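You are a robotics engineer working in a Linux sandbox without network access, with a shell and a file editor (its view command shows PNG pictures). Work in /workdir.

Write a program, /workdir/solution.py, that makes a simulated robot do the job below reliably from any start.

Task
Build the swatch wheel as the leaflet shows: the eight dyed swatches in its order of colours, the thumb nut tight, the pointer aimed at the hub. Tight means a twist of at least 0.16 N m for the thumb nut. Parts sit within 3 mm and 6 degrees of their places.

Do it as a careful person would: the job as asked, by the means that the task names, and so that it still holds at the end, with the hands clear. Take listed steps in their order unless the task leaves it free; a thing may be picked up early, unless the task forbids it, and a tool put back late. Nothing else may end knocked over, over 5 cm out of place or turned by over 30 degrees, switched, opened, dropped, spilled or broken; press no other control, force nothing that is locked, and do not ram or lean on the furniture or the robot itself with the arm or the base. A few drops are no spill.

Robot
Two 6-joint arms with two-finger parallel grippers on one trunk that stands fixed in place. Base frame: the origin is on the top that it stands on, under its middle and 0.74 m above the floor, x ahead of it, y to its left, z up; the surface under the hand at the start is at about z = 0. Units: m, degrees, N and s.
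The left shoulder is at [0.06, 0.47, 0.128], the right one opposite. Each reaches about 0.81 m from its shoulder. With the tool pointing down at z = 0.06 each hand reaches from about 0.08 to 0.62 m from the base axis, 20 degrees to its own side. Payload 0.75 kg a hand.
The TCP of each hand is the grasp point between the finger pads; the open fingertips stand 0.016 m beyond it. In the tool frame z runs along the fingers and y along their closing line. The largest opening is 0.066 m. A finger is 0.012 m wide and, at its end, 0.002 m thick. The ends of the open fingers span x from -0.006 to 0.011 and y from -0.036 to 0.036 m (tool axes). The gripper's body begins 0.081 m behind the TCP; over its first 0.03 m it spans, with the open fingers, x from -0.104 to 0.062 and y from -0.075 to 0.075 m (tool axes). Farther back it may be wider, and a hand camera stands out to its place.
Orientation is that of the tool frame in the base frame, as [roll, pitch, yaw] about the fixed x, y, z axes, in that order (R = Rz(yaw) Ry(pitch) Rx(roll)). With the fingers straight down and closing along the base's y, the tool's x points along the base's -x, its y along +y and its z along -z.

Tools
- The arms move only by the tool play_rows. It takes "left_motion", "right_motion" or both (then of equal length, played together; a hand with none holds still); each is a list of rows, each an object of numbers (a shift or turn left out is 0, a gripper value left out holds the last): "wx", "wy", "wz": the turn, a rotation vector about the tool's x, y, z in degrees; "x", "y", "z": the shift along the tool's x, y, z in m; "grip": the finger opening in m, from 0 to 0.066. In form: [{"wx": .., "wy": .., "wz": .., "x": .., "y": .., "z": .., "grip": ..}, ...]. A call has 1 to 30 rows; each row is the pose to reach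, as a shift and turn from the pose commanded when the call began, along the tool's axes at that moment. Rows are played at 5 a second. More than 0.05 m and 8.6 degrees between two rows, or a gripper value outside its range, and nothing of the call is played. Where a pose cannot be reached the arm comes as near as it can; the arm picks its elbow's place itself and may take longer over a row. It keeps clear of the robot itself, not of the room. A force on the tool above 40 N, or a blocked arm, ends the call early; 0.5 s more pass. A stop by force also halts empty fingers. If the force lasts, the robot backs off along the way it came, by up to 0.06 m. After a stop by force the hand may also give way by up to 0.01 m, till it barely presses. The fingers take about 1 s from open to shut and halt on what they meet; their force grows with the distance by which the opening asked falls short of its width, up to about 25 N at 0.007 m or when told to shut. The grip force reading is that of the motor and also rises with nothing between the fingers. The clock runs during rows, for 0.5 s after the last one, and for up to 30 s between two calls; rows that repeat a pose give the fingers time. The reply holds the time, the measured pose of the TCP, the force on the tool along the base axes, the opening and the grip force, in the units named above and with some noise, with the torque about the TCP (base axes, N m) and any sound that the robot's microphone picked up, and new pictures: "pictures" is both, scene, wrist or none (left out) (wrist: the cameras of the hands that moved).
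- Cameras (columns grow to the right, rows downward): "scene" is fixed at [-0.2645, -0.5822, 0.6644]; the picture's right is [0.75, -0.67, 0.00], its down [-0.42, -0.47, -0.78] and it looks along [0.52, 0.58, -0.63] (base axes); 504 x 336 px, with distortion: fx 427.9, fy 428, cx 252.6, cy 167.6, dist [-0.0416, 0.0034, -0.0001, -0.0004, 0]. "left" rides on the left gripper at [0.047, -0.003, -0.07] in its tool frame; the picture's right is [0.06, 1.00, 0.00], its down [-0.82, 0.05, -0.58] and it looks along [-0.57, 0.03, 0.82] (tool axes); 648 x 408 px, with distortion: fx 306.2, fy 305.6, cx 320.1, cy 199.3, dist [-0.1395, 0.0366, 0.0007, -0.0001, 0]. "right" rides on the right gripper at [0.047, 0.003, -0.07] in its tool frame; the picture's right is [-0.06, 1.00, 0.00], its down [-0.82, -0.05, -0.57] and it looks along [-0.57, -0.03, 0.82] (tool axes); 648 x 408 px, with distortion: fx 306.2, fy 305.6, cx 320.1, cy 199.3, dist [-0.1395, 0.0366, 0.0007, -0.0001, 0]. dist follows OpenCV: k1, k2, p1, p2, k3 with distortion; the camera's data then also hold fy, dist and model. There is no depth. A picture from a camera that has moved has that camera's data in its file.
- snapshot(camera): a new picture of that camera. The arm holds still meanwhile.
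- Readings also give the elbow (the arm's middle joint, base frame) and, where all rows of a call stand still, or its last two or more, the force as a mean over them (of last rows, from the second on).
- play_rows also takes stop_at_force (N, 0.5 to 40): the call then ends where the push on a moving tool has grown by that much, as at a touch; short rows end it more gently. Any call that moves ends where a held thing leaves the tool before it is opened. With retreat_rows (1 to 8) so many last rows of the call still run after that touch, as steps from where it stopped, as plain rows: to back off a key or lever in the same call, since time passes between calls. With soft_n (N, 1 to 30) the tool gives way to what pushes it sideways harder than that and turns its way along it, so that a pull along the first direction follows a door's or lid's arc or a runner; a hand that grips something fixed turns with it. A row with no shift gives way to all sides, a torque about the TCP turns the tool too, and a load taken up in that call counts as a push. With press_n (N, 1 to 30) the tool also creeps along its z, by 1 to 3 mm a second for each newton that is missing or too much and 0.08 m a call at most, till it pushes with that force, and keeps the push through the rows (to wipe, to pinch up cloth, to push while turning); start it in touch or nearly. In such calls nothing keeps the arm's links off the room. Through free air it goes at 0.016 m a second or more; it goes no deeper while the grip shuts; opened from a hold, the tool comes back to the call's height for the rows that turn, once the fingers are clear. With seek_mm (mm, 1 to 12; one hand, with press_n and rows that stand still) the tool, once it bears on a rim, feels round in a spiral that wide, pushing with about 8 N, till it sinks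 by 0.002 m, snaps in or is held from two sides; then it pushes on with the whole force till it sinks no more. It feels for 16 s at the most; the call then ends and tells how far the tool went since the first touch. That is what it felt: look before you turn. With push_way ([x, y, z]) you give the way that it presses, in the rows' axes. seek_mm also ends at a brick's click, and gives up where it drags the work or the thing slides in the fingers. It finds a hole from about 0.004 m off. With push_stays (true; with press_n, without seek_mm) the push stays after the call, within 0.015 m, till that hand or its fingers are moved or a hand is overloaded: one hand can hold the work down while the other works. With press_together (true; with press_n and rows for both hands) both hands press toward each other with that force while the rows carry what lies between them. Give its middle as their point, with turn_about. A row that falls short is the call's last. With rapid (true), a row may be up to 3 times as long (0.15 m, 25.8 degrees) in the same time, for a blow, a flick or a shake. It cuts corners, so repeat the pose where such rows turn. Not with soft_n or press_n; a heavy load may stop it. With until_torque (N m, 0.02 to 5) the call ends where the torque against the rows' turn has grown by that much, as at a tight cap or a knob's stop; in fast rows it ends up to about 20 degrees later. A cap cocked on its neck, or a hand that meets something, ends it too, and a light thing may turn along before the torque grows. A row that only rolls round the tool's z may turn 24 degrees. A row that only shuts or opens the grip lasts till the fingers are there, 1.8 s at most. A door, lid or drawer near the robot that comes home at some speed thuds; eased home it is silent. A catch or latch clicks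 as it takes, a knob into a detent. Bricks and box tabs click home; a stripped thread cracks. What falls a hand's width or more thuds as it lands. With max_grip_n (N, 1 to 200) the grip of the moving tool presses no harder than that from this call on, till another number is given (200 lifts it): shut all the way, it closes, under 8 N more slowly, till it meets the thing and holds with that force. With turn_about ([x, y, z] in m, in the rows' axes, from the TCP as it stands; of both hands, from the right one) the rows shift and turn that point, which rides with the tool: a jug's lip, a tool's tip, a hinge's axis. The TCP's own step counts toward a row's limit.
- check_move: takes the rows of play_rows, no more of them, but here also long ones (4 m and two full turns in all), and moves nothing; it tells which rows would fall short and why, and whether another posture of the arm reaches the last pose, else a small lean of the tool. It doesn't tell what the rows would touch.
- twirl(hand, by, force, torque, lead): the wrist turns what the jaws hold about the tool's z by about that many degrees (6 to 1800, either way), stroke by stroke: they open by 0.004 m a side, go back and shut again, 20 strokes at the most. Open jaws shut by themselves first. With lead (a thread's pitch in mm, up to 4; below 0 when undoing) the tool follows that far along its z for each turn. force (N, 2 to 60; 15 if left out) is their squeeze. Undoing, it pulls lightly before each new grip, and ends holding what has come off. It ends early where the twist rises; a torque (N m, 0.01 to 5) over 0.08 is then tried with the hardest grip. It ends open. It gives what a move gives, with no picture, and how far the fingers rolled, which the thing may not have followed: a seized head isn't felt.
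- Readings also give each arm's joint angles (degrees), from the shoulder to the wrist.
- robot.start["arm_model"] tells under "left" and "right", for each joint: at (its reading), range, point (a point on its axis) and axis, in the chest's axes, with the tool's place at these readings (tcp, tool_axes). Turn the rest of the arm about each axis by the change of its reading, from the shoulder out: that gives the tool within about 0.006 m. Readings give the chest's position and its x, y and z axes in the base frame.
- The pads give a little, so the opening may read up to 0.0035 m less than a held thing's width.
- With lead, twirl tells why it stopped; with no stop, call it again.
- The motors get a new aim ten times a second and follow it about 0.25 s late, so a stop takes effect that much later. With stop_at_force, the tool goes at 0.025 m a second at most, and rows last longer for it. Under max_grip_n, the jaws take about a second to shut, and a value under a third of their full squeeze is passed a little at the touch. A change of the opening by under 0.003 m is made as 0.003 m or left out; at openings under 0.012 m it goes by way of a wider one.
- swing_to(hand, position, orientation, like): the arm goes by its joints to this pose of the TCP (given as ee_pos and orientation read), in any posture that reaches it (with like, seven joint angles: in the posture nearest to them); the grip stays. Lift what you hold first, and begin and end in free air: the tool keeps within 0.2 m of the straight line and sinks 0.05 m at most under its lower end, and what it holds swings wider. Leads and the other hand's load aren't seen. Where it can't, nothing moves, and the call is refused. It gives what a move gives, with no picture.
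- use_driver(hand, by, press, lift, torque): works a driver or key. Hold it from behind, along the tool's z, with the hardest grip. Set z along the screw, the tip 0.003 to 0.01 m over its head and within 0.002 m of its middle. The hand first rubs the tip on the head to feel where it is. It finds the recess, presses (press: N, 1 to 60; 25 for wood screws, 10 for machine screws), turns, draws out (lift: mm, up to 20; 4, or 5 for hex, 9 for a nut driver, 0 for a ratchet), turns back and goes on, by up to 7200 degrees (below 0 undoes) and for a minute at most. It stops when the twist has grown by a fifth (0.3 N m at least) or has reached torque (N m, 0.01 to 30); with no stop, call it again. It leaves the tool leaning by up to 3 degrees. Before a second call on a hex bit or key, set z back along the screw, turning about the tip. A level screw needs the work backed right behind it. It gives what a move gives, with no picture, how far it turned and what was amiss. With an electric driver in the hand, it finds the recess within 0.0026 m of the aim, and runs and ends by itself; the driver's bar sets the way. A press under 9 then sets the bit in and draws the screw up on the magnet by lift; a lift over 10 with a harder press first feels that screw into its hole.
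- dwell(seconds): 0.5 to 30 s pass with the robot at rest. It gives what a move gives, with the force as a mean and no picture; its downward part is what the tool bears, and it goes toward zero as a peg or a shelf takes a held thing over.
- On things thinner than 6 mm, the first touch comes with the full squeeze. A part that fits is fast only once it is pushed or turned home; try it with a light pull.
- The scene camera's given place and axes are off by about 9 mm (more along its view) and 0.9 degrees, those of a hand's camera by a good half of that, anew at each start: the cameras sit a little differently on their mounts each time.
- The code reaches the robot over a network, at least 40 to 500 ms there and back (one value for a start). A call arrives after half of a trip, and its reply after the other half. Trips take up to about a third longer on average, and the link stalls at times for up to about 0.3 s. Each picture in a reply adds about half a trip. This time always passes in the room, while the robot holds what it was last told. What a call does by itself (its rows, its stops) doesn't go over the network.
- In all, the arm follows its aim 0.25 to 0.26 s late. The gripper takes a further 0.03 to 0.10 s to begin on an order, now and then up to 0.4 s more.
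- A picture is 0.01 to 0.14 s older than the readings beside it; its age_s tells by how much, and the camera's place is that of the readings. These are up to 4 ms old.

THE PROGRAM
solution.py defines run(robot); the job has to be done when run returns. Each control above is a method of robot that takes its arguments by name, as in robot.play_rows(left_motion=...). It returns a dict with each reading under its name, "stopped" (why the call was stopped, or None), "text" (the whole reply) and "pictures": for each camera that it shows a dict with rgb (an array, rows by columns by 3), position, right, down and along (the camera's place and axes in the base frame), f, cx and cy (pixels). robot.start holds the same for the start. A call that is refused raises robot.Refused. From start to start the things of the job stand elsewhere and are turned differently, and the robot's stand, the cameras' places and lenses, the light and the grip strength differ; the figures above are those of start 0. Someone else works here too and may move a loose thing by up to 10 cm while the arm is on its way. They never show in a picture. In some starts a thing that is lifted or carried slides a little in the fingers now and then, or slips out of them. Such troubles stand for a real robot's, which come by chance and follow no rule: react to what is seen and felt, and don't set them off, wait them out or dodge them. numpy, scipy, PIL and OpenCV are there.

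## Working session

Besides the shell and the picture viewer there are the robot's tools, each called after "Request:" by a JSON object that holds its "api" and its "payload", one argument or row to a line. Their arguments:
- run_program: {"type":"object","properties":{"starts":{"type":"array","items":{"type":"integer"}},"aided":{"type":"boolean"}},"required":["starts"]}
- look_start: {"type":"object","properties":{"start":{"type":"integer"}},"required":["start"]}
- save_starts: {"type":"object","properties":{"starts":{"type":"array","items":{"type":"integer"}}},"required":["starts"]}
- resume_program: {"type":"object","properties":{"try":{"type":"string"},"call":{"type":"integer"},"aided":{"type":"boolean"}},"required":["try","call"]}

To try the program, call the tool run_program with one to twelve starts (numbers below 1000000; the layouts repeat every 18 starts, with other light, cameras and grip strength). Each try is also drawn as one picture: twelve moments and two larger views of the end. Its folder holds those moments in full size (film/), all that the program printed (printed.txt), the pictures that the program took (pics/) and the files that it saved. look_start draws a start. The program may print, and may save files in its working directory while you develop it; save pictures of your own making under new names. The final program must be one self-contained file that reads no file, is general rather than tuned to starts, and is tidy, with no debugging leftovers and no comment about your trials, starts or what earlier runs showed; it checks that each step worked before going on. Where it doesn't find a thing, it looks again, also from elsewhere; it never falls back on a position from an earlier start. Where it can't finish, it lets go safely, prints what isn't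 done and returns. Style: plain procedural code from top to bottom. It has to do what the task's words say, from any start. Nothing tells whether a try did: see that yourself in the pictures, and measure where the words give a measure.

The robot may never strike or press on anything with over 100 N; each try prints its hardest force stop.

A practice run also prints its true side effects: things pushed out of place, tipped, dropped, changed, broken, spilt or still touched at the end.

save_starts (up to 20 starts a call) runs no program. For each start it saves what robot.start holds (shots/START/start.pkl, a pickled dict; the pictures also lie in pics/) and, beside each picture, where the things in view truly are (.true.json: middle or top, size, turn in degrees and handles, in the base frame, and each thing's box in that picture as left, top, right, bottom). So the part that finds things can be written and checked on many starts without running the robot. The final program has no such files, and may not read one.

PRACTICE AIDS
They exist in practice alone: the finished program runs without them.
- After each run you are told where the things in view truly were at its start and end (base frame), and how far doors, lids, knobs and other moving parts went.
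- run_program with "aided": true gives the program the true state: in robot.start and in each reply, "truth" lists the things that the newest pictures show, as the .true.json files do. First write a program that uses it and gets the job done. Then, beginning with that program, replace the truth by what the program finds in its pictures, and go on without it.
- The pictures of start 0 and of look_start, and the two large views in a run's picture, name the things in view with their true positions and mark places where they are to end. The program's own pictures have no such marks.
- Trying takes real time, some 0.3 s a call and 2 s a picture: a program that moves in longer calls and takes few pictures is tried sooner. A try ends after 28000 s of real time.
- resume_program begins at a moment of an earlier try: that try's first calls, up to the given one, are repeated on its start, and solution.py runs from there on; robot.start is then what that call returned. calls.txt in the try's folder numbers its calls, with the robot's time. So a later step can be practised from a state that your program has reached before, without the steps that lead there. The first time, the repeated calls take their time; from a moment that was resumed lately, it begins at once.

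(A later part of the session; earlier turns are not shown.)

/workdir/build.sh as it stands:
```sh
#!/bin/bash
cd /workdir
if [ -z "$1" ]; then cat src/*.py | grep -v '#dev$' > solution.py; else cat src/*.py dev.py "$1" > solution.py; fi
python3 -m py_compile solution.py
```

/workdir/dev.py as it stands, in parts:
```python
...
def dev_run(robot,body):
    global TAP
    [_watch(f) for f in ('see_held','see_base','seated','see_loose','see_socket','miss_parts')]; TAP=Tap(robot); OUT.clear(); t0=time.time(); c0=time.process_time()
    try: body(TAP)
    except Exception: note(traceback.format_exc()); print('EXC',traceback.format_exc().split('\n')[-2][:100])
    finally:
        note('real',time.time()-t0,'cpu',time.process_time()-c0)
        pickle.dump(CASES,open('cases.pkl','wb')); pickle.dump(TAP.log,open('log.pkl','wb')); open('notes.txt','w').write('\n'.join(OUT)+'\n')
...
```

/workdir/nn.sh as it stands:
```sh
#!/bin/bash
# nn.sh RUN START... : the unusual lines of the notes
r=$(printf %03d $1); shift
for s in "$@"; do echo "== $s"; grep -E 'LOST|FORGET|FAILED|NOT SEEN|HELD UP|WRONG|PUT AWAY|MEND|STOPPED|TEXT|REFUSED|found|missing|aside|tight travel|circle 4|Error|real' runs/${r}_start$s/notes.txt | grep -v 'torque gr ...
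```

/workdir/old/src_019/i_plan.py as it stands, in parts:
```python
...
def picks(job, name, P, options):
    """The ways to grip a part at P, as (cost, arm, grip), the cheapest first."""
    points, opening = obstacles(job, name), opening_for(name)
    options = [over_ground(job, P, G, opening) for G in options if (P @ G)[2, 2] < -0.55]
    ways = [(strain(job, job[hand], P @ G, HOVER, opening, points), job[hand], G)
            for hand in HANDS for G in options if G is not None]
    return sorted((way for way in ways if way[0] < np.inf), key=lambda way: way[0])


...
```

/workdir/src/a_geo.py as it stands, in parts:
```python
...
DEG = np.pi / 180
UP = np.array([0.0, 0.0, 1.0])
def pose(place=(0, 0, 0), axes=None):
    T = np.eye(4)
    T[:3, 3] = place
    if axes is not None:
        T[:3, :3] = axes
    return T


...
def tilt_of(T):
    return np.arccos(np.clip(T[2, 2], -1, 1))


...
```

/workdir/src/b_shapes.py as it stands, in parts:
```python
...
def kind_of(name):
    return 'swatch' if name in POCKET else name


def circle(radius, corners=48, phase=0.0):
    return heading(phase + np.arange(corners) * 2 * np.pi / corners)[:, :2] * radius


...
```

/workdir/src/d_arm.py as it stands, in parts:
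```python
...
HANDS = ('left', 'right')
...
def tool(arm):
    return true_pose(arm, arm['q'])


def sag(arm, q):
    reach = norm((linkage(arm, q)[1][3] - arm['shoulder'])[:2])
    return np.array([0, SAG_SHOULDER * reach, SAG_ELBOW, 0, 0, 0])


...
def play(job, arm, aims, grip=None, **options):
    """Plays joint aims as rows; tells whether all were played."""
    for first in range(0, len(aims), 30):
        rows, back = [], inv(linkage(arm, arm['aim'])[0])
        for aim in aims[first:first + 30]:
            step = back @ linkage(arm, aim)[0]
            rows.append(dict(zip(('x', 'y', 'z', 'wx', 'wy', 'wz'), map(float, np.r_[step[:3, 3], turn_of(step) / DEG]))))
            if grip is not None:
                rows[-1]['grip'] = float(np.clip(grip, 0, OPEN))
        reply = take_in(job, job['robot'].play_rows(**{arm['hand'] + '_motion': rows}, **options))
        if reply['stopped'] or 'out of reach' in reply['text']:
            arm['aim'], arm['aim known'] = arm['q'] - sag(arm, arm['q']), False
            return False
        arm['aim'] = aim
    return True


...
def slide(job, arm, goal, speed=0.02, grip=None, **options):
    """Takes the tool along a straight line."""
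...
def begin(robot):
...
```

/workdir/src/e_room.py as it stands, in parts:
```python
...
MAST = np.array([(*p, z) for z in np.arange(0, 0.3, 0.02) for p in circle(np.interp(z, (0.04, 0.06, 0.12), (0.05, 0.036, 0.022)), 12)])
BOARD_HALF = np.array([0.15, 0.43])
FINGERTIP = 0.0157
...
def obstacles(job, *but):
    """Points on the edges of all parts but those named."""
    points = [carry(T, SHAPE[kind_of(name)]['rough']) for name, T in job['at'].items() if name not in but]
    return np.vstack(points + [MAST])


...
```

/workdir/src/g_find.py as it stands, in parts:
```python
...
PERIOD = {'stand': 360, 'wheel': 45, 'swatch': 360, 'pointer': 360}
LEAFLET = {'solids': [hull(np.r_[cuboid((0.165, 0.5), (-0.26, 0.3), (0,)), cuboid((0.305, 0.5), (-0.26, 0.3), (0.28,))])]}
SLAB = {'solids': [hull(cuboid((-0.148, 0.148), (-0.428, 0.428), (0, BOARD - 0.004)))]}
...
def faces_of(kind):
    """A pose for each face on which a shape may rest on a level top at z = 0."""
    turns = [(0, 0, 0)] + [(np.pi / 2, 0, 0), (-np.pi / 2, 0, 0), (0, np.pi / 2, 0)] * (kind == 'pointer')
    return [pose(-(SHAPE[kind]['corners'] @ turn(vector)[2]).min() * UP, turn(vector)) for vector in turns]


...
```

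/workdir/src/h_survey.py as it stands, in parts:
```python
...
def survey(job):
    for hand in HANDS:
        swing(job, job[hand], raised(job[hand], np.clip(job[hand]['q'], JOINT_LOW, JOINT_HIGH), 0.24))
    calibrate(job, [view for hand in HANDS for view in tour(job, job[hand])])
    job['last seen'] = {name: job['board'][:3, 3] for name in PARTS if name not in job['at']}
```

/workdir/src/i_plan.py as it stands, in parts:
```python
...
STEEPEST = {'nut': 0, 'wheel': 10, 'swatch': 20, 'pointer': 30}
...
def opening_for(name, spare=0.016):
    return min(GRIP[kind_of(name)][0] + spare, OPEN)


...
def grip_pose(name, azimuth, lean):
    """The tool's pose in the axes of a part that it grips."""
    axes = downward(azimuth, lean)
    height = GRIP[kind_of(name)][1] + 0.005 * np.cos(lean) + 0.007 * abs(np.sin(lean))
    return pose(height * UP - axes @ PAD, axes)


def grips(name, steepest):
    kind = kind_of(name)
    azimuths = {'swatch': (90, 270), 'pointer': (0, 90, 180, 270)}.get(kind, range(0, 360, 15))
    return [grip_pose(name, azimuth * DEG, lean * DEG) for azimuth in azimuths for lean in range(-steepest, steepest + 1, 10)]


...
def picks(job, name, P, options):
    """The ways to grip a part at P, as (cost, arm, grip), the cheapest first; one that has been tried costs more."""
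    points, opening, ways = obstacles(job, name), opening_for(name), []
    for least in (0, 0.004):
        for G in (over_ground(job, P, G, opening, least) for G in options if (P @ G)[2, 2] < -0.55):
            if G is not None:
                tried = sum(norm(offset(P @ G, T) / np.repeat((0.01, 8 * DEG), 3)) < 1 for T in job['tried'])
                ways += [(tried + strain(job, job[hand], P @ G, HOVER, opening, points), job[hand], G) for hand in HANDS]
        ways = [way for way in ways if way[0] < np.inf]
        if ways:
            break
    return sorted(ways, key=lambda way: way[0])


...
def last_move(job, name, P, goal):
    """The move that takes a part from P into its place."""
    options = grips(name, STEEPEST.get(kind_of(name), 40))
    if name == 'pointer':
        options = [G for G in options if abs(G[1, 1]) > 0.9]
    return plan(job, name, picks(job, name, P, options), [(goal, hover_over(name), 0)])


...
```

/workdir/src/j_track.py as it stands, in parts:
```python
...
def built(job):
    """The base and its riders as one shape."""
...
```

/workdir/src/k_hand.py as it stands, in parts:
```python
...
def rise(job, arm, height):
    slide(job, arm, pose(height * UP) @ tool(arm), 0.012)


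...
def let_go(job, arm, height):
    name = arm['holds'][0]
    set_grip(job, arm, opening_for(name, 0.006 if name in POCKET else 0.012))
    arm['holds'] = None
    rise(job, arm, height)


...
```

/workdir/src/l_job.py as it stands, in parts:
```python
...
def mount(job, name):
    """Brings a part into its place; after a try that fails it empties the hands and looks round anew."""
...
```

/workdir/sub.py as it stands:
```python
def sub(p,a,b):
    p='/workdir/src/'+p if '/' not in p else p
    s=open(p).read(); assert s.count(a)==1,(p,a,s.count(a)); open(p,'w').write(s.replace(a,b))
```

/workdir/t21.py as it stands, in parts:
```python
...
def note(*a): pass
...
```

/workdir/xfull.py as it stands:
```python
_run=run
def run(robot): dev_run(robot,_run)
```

```bash
cd /workdir
python3 - <<'E'
from sub import sub
sub('d_arm.py',"""            arm['aim'], arm['aim known'] = arm['q'] - sag(arm, arm['q']), False
            return False""","""            for each in (job[hand] for hand in HANDS):
                each['aim'], each['aim known'] = each['q'] - sag(each, each['q']), False
            return False""")
sub('e_room.py',"""BOARD_HALF =""","""FOOT = np.array([(*p, z) for z in (0.03, 0.06, 0.09) for p in circle(0.115, 90) if p[0] > -0.02])
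BOARD_HALF =""")
sub('e_room.py','''    """Points on the edges of all parts but those named."""''','''    """Points on the robot's mast and feet, and on the edges of all parts but those named."""''')
sub('e_room.py',"""np.vstack(points + [MAST])""","""np.vstack(points + [MAST] + [FOOT + job[hand]['shoulder'] * (1, 1, 0) for hand in HANDS])""")
sub('g_find.py',"""(0, np.pi / 2, 0)] * (kind == 'pointer')""","""(0, np.pi / 2, 0), (0, -BEAK_DOWN, 0)] * (kind == 'pointer')""")
sub('g_find.py',"""LEAFLET = {""","""BEAK_DOWN = np.arctan2(0.065, 0.028)
LEAFLET = {""")
sub('i_plan.py',"""    kind = kind_of(name)
    azimuths = {'swatch': (90, 270), 'pointer': (0, 90, 180, 270)}.get(kind, range(0, 360, 15))
    return [grip_pose(name, azimuth * DEG, lean * DEG) for azimuth in azimuths for lean in range(-steepest, steepest + 1, 10)]
""","""    azimuths = {'swatch': (90, 270), 'pointer': (0, 180)}.get(kind_of(name), range(0, 360, 15))
    leans = np.arange(-steepest, steepest + 1, 10)
    found = [grip_pose(name, azimuth * DEG, lean * DEG) for azimuth in azimuths for lean in leans]
    if name == 'pointer':
        # Held across, it has a finger under its blade, which needs room.
        found += [pose(-0.021 * UP) @ grip_pose(name, azimuth * DEG, lean * DEG) for azimuth in (90, 270) for lean in leans[abs(leans) >= 50]]
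    return found
""")
sub('i_plan.py',"""    points, opening, ways = obstacles(job, name), opening_for(name), []
    for least in (0, 0.004):
        for G in (over_ground(job, P, G, opening, least) for G in options if (P @ G)[2, 2] < -0.55):""","""    points, opening, ways = obstacles(job, name), opening_for(name), []
    options = [G for G in options if (P @ G)[2, 2] < -0.55 and abs((P @ G)[2, 1]) < 0.4]
    if name == 'pointer' and tilt_of(P) < 30 * DEG:
        options = [G for G in options if abs(G[1, 1]) > 0.9]
    for least in (0, 0.004):
        for G in (over_ground(job, P, G, opening, least) for G in options):""")
sub('i_plan.py',"""    options = grips(name, STEEPEST.get(kind_of(name), 40))
    if name == 'pointer':
        options = [G for G in options if abs(G[1, 1]) > 0.9]
""","""    options = grips(name, STEEPEST.get(kind_of(name), 40))
""")
sub('k_hand.py',"""    arm['holds'] = None
    rise(job, arm, height)
""","""    arm['holds'] = None
    slide(job, arm, tool(arm) @ pose((0, 0, -height)), 0.012)
""")
E
cat t13.py; python3 t13.py 3 6 7 10 15 16 2>&1 | grep -E 'pointer|==|^[0-9]' | cut -c1-220
```

```text
exec(open('off.py').read())
J=pickle.load(open('tmp/jobs.pkl','rb'))
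o=[]
def note(*a): pass
def say_truth(n): pass
def checkpoint(*a): pass
def pick(job,arm,name,G):
    global LAST; LAST=(name,G); T=job['at'][name]@G; o.append(f"{name[:3]}:{arm['hand'][0]}{np.arccos(-T[2,2])/DEG:.0f}"); return True
def set_down(job,arm,P): job['at'][LAST[0]]=P; o[-1]+=f'>aside{P[:2,3]}t{tilt_of(P)/DEG:.0f}'; return True
def insert(job,arm): job['at'][LAST[0]]=seat(job,LAST[0]); return True
def turn_wheel(job,yaw): move_base(job,flat(*job['at']['wheel'][:3,3],yaw)); o.append('TURN')
def take_stock(job): pass
def check_and_mend(*a): pass
def screw_down(job): return True
def looks_at(*a): return ()
for s in map(int,sys.argv[1:]):
    job=J[s]; o=[]; job['tried']=[]; job['last seen']={}; job['placed']=[]; job.pop('wheel yaw',0); t=time.time()
    for h in HANDS: job[h]['holds']=None
    try: build(job)
    except Trouble as e: o.append(f'TROUBLE {e}')
    print(s,' '.join(o),f'{time.time()-t:.0f}s',flush=True)
3 col:l9 spa:l0>aside[0.4  0.26]t0 whe:l0 gre:r10 yel:r1 ora:r10 TURN red:r10 pin:r0 pur:r10 blu:r20 TURN tea:r10 TURN cov:l0 spa:l0 nut:r30>aside[ 0.18 -0.02]t0 nut:l0 poi:r40>aside[ 0.4  -0.32]t0 poi:r0 9s
6 col:l0 whe:l0 gre:r10 yel:r0 ora:r0 red:r10 TURN pin:r0 pur:r0 blu:r0 TURN tea:r0 TURN cov:l0 spa:r10 nut:l10>aside[0.4  0.16]t0 nut:l0 poi:r40>aside[ 0.28 -0.12]t0 poi:l20 10s
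7 col:l0 whe:l0 gre:r10 yel:r0 ora:r10 TURN red:r10 pin:r15 pur:r10 TURN blu:r10 tea:r0 TURN cov:l0 spa:r20 nut:r20>aside[0.16 0.  ]t0 nut:l0 poi:r0>aside[ 0.44 -0.28]t90 poi:r40>aside[ 0.4  -0.24]t0 poi:r0 7s
10 col:r9 whe:l0 gre:r0 yel:r0 ora:r0 red:r0 TURN pin:r0 pur:r40>aside[ 0.26 -0.36]t0 pur:r0 blu:r0 tea:r0 TURN cov:l0 spa:l0 nut:r0 poi:r40>aside[ 0.34 -0.36]t0 poi:r0 5s
15 col:l0 nut:l10>aside[0.3  0.16]t0 whe:l0 gre:r10 yel:r0 ora:r3 red:r10 TURN pin:r0 pur:r0 blu:r0 TURN tea:r0 TURN cov:l0 spa:l0 nut:l0 poi:r40>aside[ 0.4  -0.36]t0 poi:r0 7s
16 col:l0 whe:l0 gre:r10 yel:r0 ora:l14 TURN red:r10 pin:r0 pur:r10 TURN blu:r10 tea:r0 TURN cov:l0 spa:r20 nut:r10>aside[ 0.18 -0.06]t0 nut:l0 poi:r40>aside[ 0.44 -0.32]t0 poi:r0 7s
```

```bash
cd /workdir; python3 - <<'E'
from sub import sub
sub('i_plan.py',""" < -0.55 and abs((P @ G)[2, 1]) < 0.4]""",""" < -0.55]""")
E
cat > x9.py <<'E'
def body(robot):
    job = begin(robot); survey(job); job['wheel yaw']=0
    try: mount(job,'pointer')
    except Trouble as t: note('STOPPED',t)
def run(robot): dev_run(robot, body)
E
./build.sh x9.py
```

```text
(no output)
```

Request:
{"api": "run_program", "payload": {
  "starts": [3,6,7,10,15,21],
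  "aided": true
}}

```text
start 3: the program ran to its end; ended at 292 s after 134 calls; force stops 0; side effects: none; picture: runs/023_start3/film.png
truly, at the start (base frame, m): wheel stand middle [0.335, 0.038, 0.057], turned -90.0 degrees; bearing collar middle [0.205, 0.107, 0.016], turned 77.0 degrees; ribbed wheel middle [0.333, 0.411, 0.021], turned 115.0 degrees; red swatch middle [0.355, -0.22, 0.018], turned 0.0 degrees; orange swatch middle [0.217, -0.094, 0.018], turned 16.0 degrees; yellow swatch middle [0.514, -0.234, 0.018], turned -75.0 degrees; green swatch middle [0.26, -0.315, 0.018], turned 10.0 degrees; teal swatch middle [0.355, -0.125, 0.018], turned 175.0 degrees; blue swatch middle [0.479, -0.086, 0.018], turned -52.0 degrees; purple swatch middle [0.224, -0.21, 0.018], turned 82.0 degrees; pink swatch middle [0.365, -0.334, 0.018], turned 146.0 degrees; hub cover middle [0.46, 0.21, 0.018], turned -90.0 degrees; hub spacer middle [0.44, 0.105, 0.014], turned 36.0 degrees; pointer post middle [0.511, -0.407, 0.007], turned -169.0 degrees; thumb nut middle [0.465, 0.036, 0.018], turned -114.0 degrees; swatch board middle [0.365, 0.06, 0.005], turned -90.0 degrees
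truly, at the end (base frame, m): wheel stand middle [0.335, 0.038, 0.057], turned -90.0 degrees; bearing collar middle [0.205, 0.107, 0.016], turned 77.0 degrees; ribbed wheel middle [0.333, 0.411, 0.021], turned 115.0 degrees; red swatch middle [0.355, -0.22, 0.018], turned 0.0 degrees; orange swatch middle [0.217, -0.094, 0.018], turned 16.0 degrees; yellow swatch middle [0.514, -0.234, 0.018], turned -75.0 degrees; green swatch middle [0.26, -0.315, 0.018], turned 10.0 degrees; teal swatch middle [0.355, -0.125, 0.018], turned 175.0 degrees; blue swatch middle [0.479, -0.086, 0.018], turned -52.0 degrees; purple swatch middle [0.224, -0.21, 0.018], turned 82.0 degrees; pink swatch middle [0.365, -0.334, 0.018], turned 146.0 degrees; hub cover middle [0.46, 0.21, 0.018], turned -90.0 degrees; hub spacer middle [0.44, 0.105, 0.014], turned 36.0 degrees; pointer post middle [0.335, -0.034, 0.051], turned -90.0 degrees; thumb nut middle [0.465, 0.036, 0.018], turned -114.0 degrees; swatch board middle [0.365, 0.06, 0.005], turned -90.0 degrees

start 6: the program ran to its end; ended at 249 s after 99 calls; force stops 0; side effects: none; picture: runs/023_start6/film.png
truly, at the start (base frame, m): wheel stand middle [0.276, 0.091, 0.057], turned 88.0 degrees; bearing collar middle [0.138, 0.08, 0.01], turned -100.0 degrees; ribbed wheel middle [0.291, 0.377, 0.021], turned 129.0 degrees; red swatch middle [0.291, -0.32, 0.018], turned -7.0 degrees; orange swatch middle [0.176, -0.167, 0.018], turned 123.0 degrees; yellow swatch middle [0.434, -0.297, 0.018], turned 66.0 degrees; green swatch middle [0.197, -0.404, 0.018], turned 95.0 degrees; teal swatch middle [0.305, -0.175, 0.018], turned 175.0 degrees; blue swatch middle [0.415, -0.163, 0.018], turned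 -127.0 degrees; purple swatch middle [0.176, -0.273, 0.018], turned 14.0 degrees; pink swatch middle [0.316, -0.416, 0.018], turned 120.0 degrees; hub cover middle [0.41, 0.16, 0.018], turned -90.0 degrees; hub spacer middle [0.406, -0.092, 0.014], turned -126.0 degrees; pointer post middle [0.371, -0.449, 0.007], turned -27.0 degrees; thumb nut middle [0.41, -0.009, 0.018], turned 51.0 degrees; swatch board middle [0.315, 0.01, 0.005], turned -90.0 degrees
truly, at the end (base frame, m): wheel stand middle [0.276, 0.091, 0.057], turned 88.0 degrees; bearing collar middle [0.138, 0.08, 0.01], turned -100.0 degrees; ribbed wheel middle [0.291, 0.377, 0.021], turned 129.0 degrees; red swatch middle [0.291, -0.32, 0.018], turned -7.0 degrees; orange swatch middle [0.176, -0.167, 0.018], turned 123.0 degrees; yellow swatch middle [0.434, -0.297, 0.018], turned 66.0 degrees; green swatch middle [0.197, -0.404, 0.018], turned 95.0 degrees; teal swatch middle [0.305, -0.175, 0.018], turned 175.0 degrees; blue swatch middle [0.415, -0.163, 0.018], turned -127.0 degrees; purple swatch middle [0.176, -0.273, 0.018], turned 14.0 degrees; pink swatch middle [0.316, -0.416, 0.018], turned 120.0 degrees; hub cover middle [0.41, 0.16, 0.018], turned -90.0 degrees; hub spacer middle [0.406, -0.092, 0.014], turned -126.0 degrees; pointer post middle [0.371, -0.449, 0.007], turned -27.0 degrees; thumb nut middle [0.41, -0.009, 0.018], turned 51.0 degrees

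start 7: the program ran to its end; ended at 290 s after 119 calls; force stops 0; side effects: none; picture: runs/023_start7/film.png
truly, at the start (base frame, m): wheel stand middle [0.328, 0.047, 0.057], turned -91.0 degrees; bearing collar middle [0.231, 0.191, 0.019], turned -58.0 degrees; ribbed wheel middle [0.379, 0.446, 0.021], turned -131.0 degrees; red swatch middle [0.344, -0.211, 0.018], turned -1.0 degrees; orange swatch middle [0.25, -0.115, 0.018], turned -171.0 degrees; yellow swatch middle [0.437, -0.238, 0.018], turned -105.0 degrees; green swatch middle [0.265, -0.31, 0.018], turned 25.0 degrees; teal swatch middle [0.345, -0.116, 0.018], turned 174.0 degrees; blue swatch middle [0.44, -0.118, 0.018], turned -6.0 degrees; purple swatch middle [0.248, -0.21, 0.018], turned 164.0 degrees; pink swatch middle [0.37, -0.37, 0.016], turned 58.0 degrees; hub cover middle [0.456, 0.217, 0.018], turned -91.0 degrees; hub spacer middle [0.501, -0.049, 0.014], turned -131.0 degrees; pointer post middle [0.537, -0.304, 0.007], turned 81.0 degrees; thumb nut middle [0.429, 0.002, 0.018], turned 175.0 degrees; swatch board middle [0.358, 0.068, 0.005], turned -91.0 degrees
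truly, at the end (base frame, m): wheel stand middle [0.328, 0.047, 0.057], turned -91.0 degrees; bearing collar middle [0.231, 0.191, 0.019], turned -58.0 degrees; ribbed wheel middle [0.379, 0.446, 0.021], turned -131.0 degrees; red swatch middle [0.344, -0.211, 0.018], turned -1.0 degrees; orange swatch middle [0.25, -0.115, 0.018], turned -171.0 degrees; yellow swatch middle [0.437, -0.238, 0.018], turned -105.0 degrees; green swatch middle [0.265, -0.31, 0.018], turned 25.0 degrees; teal swatch middle [0.345, -0.116, 0.018], turned 174.0 degrees; blue swatch middle [0.44, -0.118, 0.018], turned -6.0 degrees; purple swatch middle [0.248, -0.21, 0.018], turned 164.0 degrees; pink swatch middle [0.37, -0.37, 0.016], turned 58.0 degrees; hub cover middle [0.456, 0.217, 0.018], turned -91.0 degrees; hub spacer middle [0.501, -0.049, 0.014], turned -131.0 degrees; pointer post middle [0.327, -0.024, 0.051], turned -91.0 degrees; thumb nut middle [0.429, 0.002, 0.018], turned 175.0 degrees; swatch board middle [0.358, 0.068, 0.005], turned -91.0 degrees

start 10: the program ran to its end; ended at 279 s after 99 calls; force stops 0; side effects: none; picture: runs/023_start10/film.png
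truly, at the start (base frame, m): wheel stand middle [0.285, -0.012, 0.057], turned -90.0 degrees; bearing collar middle [0.152, -0.037, 0.015], turned 136.0 degrees; ribbed wheel middle [0.272, 0.361, 0.021], turned -66.0 degrees; red swatch middle [0.318, -0.28, 0.018], turned 171.0 degrees; orange swatch middle [0.184, -0.183, 0.018], turned -22.0 degrees; yellow swatch middle [0.4, -0.27, 0.018], turned -15.0 degrees; green swatch middle [0.226, -0.317, 0.018], turned 38.0 degrees; teal swatch middle [0.305, -0.175, 0.018], turned 175.0 degrees; blue swatch middle [0.4, -0.175, 0.018], turned -5.0 degrees; purple swatch middle [0.125, -0.315, 0.009], turned 81.0 degrees; pink swatch middle [0.327, -0.399, 0.018], turned 74.0 degrees; hub cover middle [0.41, 0.16, 0.018], turned -90.0 degrees; hub spacer middle [0.41, 0.084, 0.014], turned -35.0 degrees; pointer post middle [0.501, -0.387, 0.007], turned -55.0 degrees; thumb nut middle [0.451, -0.08, 0.018], turned 157.0 degrees
truly, at the end (base frame, m): wheel stand middle [0.285, -0.012, 0.057], turned -90.0 degrees; bearing collar middle [0.152, -0.037, 0.015], turned 136.0 degrees; ribbed wheel middle [0.272, 0.361, 0.021], turned -66.0 degrees; red swatch middle [0.318, -0.28, 0.018], turned 171.0 degrees; orange swatch middle [0.184, -0.183, 0.018], turned -22.0 degrees; yellow swatch middle [0.4, -0.27, 0.018], turned -15.0 degrees; green swatch middle [0.226, -0.317, 0.018], turned 38.0 degrees; teal swatch middle [0.305, -0.175, 0.018], turned 175.0 degrees; blue swatch middle [0.4, -0.175, 0.018], turned -5.0 degrees; purple swatch middle [0.125, -0.315, 0.009], turned 81.0 degrees; pink swatch middle [0.327, -0.399, 0.018], turned 74.0 degrees; hub cover middle [0.41, 0.16, 0.018], turned -90.0 degrees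; hub spacer middle [0.41, 0.084, 0.014], turned -35.0 degrees; pointer post middle [0.501, -0.387, 0.007], turned -55.0 degrees; thumb nut middle [0.451, -0.08, 0.018], turned 157.0 degrees; swatch leaflet middle [0.594, -0.013, 0.133], turned -89.0 degrees

start 15: the program ran to its end; ended at 221 s after 83 calls; force stops 0; side effects: none; picture: runs/023_start15/film.png
truly, at the start (base frame, m): wheel stand middle [0.335, -0.012, 0.057], turned -90.0 degrees; ribbed wheel middle [0.312, 0.399, 0.021], turned 90.0 degrees; red swatch middle [0.355, -0.27, 0.018], turned 0.0 degrees; orange swatch middle [0.199, -0.093, 0.015], turned -81.0 degrees; yellow swatch middle [0.45, -0.27, 0.018], turned -15.0 degrees; green swatch middle [0.225, -0.359, 0.018], turned 110.0 degrees; teal swatch middle [0.355, -0.175, 0.018], turned 175.0 degrees; blue swatch middle [0.45, -0.175, 0.018], turned -5.0 degrees; purple swatch middle [0.26, -0.27, 0.018], turned 165.0 degrees; pink swatch middle [0.355, -0.365, 0.018], turned 5.0 degrees; hub cover middle [0.46, 0.16, 0.018], turned -90.0 degrees; hub spacer middle [0.452, 0.058, 0.014], turned 117.0 degrees; pointer post middle [0.454, -0.468, 0.022], turned -118.0 degrees; thumb nut middle [0.442, -0.018, 0.018], turned 110.0 degrees; swatch board middle [0.365, 0.01, 0.005], turned -90.0 degrees
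truly, at the end (base frame, m): wheel stand middle [0.335, -0.012, 0.057], turned -90.0 degrees; bearing collar middle [0.252, 0.224, 0.019], turned -130.0 degrees; ribbed wheel middle [0.312, 0.399, 0.021], turned 90.0 degrees; red swatch middle [0.355, -0.27, 0.018], turned 0.0 degrees; orange swatch middle [0.199, -0.093, 0.015], turned -81.0 degrees; yellow swatch middle [0.45, -0.27, 0.018], turned -15.0 degrees; green swatch middle [0.225, -0.359, 0.018], turned 110.0 degrees; teal swatch middle [0.355, -0.175, 0.018], turned 175.0 degrees; blue swatch middle [0.45, -0.175, 0.018], turned -5.0 degrees; purple swatch middle [0.26, -0.27, 0.018], turned 165.0 degrees; pink swatch middle [0.355, -0.365, 0.018], turned 5.0 degrees; hub cover middle [0.46, 0.16, 0.018], turned -90.0 degrees; hub spacer middle [0.452, 0.058, 0.014], turned 117.0 degrees; pointer post middle [0.335, -0.084, 0.051], turned -90.0 degrees; thumb nut middle [0.442, -0.018, 0.018], turned 110.0 degrees; swatch board middle [0.365, 0.01, 0.005], turned -90.0 degrees

start 21: the program ran to its end; ended at 257 s after 114 calls; force stops 0; side effects: none; picture: runs/023_start21/film.png
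truly, at the start (base frame, m): wheel stand middle [0.335, 0.038, 0.057], turned -90.0 degrees; bearing collar middle [0.205, 0.107, 0.016], turned 77.0 degrees; ribbed wheel middle [0.333, 0.411, 0.021], turned 115.0 degrees; red swatch middle [0.355, -0.22, 0.018], turned 0.0 degrees; orange swatch middle [0.217, -0.094, 0.018], turned 16.0 degrees; yellow swatch middle [0.514, -0.234, 0.018], turned -75.0 degrees; green swatch middle [0.26, -0.315, 0.018], turned 10.0 degrees; teal swatch middle [0.355, -0.125, 0.018], turned 175.0 degrees; blue swatch middle [0.479, -0.086, 0.018], turned -52.0 degrees; purple swatch middle [0.224, -0.21, 0.018], turned 82.0 degrees; pink swatch middle [0.365, -0.334, 0.018], turned 146.0 degrees; hub cover middle [0.46, 0.21, 0.018], turned -90.0 degrees; hub spacer middle [0.44, 0.105, 0.014], turned 36.0 degrees; pointer post middle [0.511, -0.407, 0.007], turned -169.0 degrees; thumb nut middle [0.465, 0.036, 0.018], turned -114.0 degrees; swatch board middle [0.365, 0.06, 0.005], turned -90.0 degrees
truly, at the end (base frame, m): wheel stand middle [0.335, 0.038, 0.057], turned -90.0 degrees; bearing collar middle [0.205, 0.107, 0.016], turned 77.0 degrees; ribbed wheel middle [0.333, 0.411, 0.021], turned 115.0 degrees; red swatch middle [0.355, -0.22, 0.018], turned 0.0 degrees; orange swatch middle [0.217, -0.094, 0.018], turned 16.0 degrees; yellow swatch middle [0.514, -0.234, 0.018], turned -75.0 degrees; green swatch middle [0.26, -0.315, 0.018], turned 10.0 degrees; teal swatch middle [0.355, -0.125, 0.018], turned 175.0 degrees; blue swatch middle [0.479, -0.086, 0.018], turned -52.0 degrees; purple swatch middle [0.224, -0.21, 0.018], turned 82.0 degrees; pink swatch middle [0.365, -0.334, 0.018], turned 146.0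 degrees; hub cover middle [0.46, 0.21, 0.018], turned -90.0 degrees; pointer post middle [0.335, -0.033, 0.051], turned -90.0 degrees; thumb nut middle [0.465, 0.036, 0.018], turned -114.0 degrees; swatch board middle [0.365, 0.06, 0.005], turned -90.0 degrees; swatch leaflet middle [0.646, 0.101, 0.133], turned -89.0 degrees
```

```bash
cd /workdir; ./nn.sh 23 3 6 7 10 15 21; for s in 6 10; do awk '/set aside/{f=1} f' runs/023_start$s/notes.txt | cut -c1-170 | head -40; done
```

```text
== 3
[51 117s] set aside pointer [160. -20.   7.]
[54 148s]   FORGET pointer
[54 148s] FAILED TRY pointer
[56 152s] found pointer None [ 483.48 -450.28    5.26] 74.80
[58 158s]   FORGET pointer
[58 158s] FAILED TRY pointer
[60 164s] found pointer None [ 483.71 -454.47    6.94] 90.01
[60 164s] set aside pointer [160. -20.   7.]
[76 191s] set aside pointer [160. 200.   7.]
[95 225s] set aside pointer [280. 240.   9.]
[134 292s] real 337.72 cpu 41.50
== 6
[51 119s] set aside pointer None
[51 119s] FAILED TRY pointer
[57 157s] set aside pointer None
[57 157s] FAILED TRY pointer
[63 170s] set aside pointer None
[63 170s] FAILED TRY pointer
[69 183s] set aside pointer None
[69 183s] FAILED TRY pointer
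[75 196s] set aside pointer None
[75 196s] FAILED TRY pointer
[81 209s] set aside pointer None
[81 209s] FAILED TRY pointer
[87 222s] set aside pointer None
[87 222s] FAILED TRY pointer
[93 236s] set aside pointer None
[93 236s] FAILED TRY pointer
[99 249s] STOPPED the pointer would not go into its place
[99 249s] real 284.13 cpu 36.43
== 7
[51 130s] set aside pointer [160.  20.   7.]
[67 186s] set aside pointer [300. 260.  16.]
[87 227s] set aside pointer [300. 260.   9.]
[119 289s] real 305.62 cpu 42.55
== 10
[51 127s] set aside pointer None
[51 127s] FAILED TRY pointer
[57 168s] set aside pointer None
[57 168s] FAILED TRY pointer
[63 184s] set aside pointer None
[63 184s] FAILED TRY pointer
[69 200s] set aside pointer None
[69 200s] FAILED TRY pointer
[75 215s] set aside pointer None
[75 215s] FAILED TRY pointer
[81 231s] set aside pointer None
[81 231s] FAILED TRY pointer
[87 247s] set aside pointer None
[87 247s] FAILED TRY pointer
[93 262s] set aside pointer None
[93 262s] FAILED TRY pointer
[99 278s] STOPPED the pointer would not go into its place
[99 278s] real 279.93 cpu 38.61
== 15
[51 135s] set aside pointer [ 160. -220.    0.]
[83 220s] real 267.55 cpu 36.39
== 21
[51 118s] set aside pointer [160. -20.   7.]
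[66 172s] set aside pointer [160. 200.   7.]
[83 205s] set aside pointer [280. 240.   9.]
[114 257s] real 310.30 cpu 45.50
[51 119s] set aside pointer None
[51 119s] FAILED TRY pointer
[54 150s]   base 0.9018579 465 [-0.07  0.35 -0.04 -0.04 -0.26 -0.16]
[57 157s] set aside pointer None
[57 157s] FAILED TRY pointer
[60 163s]   base 0.8971549 469 [ 0.   -0.26  0.05 -0.01  0.   -0.02]
[63 170s] set aside pointer None
[63 170s] FAILED TRY pointer
[66 176s]   base 0.9078029 468 [-0.1  -0.05  0.07 -0.07  0.02 -0.  ]
[69 183s] set aside pointer None
[69 183s] FAILED TRY pointer
[72 190s]   base 0.904353 464 [ 0.22 -0.16  0.04  0.02 -0.07 -0.02]
[75 196s] set aside pointer None
[75 196s] FAILED TRY pointer
[78 203s]   base 0.8913412 466 [ 0.01  0.04 -0.09 -0.01  0.07  0.03]
[81 209s] set aside pointer None
[81 209s] FAILED TRY pointer
[84 216s]   base 0.8920163 468 [ 0.01  0.22  0.08  0.06 -0.05 -0.02]
[87 222s] set aside pointer None
[87 222s] FAILED TRY pointer
[90 229s]   base 0.8946583 465 [-0.13 -0.13 -0.07 -0.07 -0.02 -0.02]
[93 236s] set aside pointer None
[93 236s] FAILED TRY pointer
[96 242s]   base 0.90076274 470 [-0.08 -0.1   0.1  -0.01  0.09  0.  ]
[99 249s] STOPPED the pointer would not go into its place
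[99 249s] real 284.13 cpu 36.43
[51 127s] set aside pointer None
[51 127s] FAILED TRY pointer
[54 160s]   base 0.8362221 502 [-0.17  0.03 -0.1  -0.21 -0.21 -0.02]
[57 168s] set aside pointer None
[57 168s] FAILED TRY pointer
[60 176s]   base 0.8344204 504 [ 0.01 -0.01 -0.02 -0.02  0.03 -0.05]
[63 184s] set aside pointer None
[63 184s] FAILED TRY pointer
[66 192s]   base 0.83135575 504 [ 0.03  0.25 -0.01  0.03 -0.01  0.03]
[69 200s] set aside pointer None
[69 200s] FAILED TRY pointer
[72 207s]   base 0.834974 504 [-0.18 -0.24 -0.02 -0.06  0.04  0.01]
[75 215s] set aside pointer None
[75 215s] FAILED TRY pointer
[78 223s]   base 0.8234044 504 [ 0.14  0.18 -0.04  0.09 -0.14 -0.02]
[81 231s] set aside pointer None
[81 231s] FAILED TRY pointer
[84 239s]   base 0.8313538 504 [ 0.1  -0.05  0.   -0.05  0.13 -0.  ]
[87 247s] set aside pointer None
[87 247s] FAILED TRY pointer
[90 255s]   base 0.82939893 504 [ 0.09 -0.   -0.01  0.04 -0.12  0.04]
[93 262s] set aside pointer None
[93 262s] FAILED TRY pointer
[96 270s]   base 0.82319903 504 [ 0.05  0.05  0.01 -0.02  0.15 -0.05]
[99 278s] STOPPED the pointer would not go into its place
[99 278s] real 279.93 cpu 38.61
```

```bash
cd /workdir; ./build.sh xfull.py
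```

```text
(no output)
```

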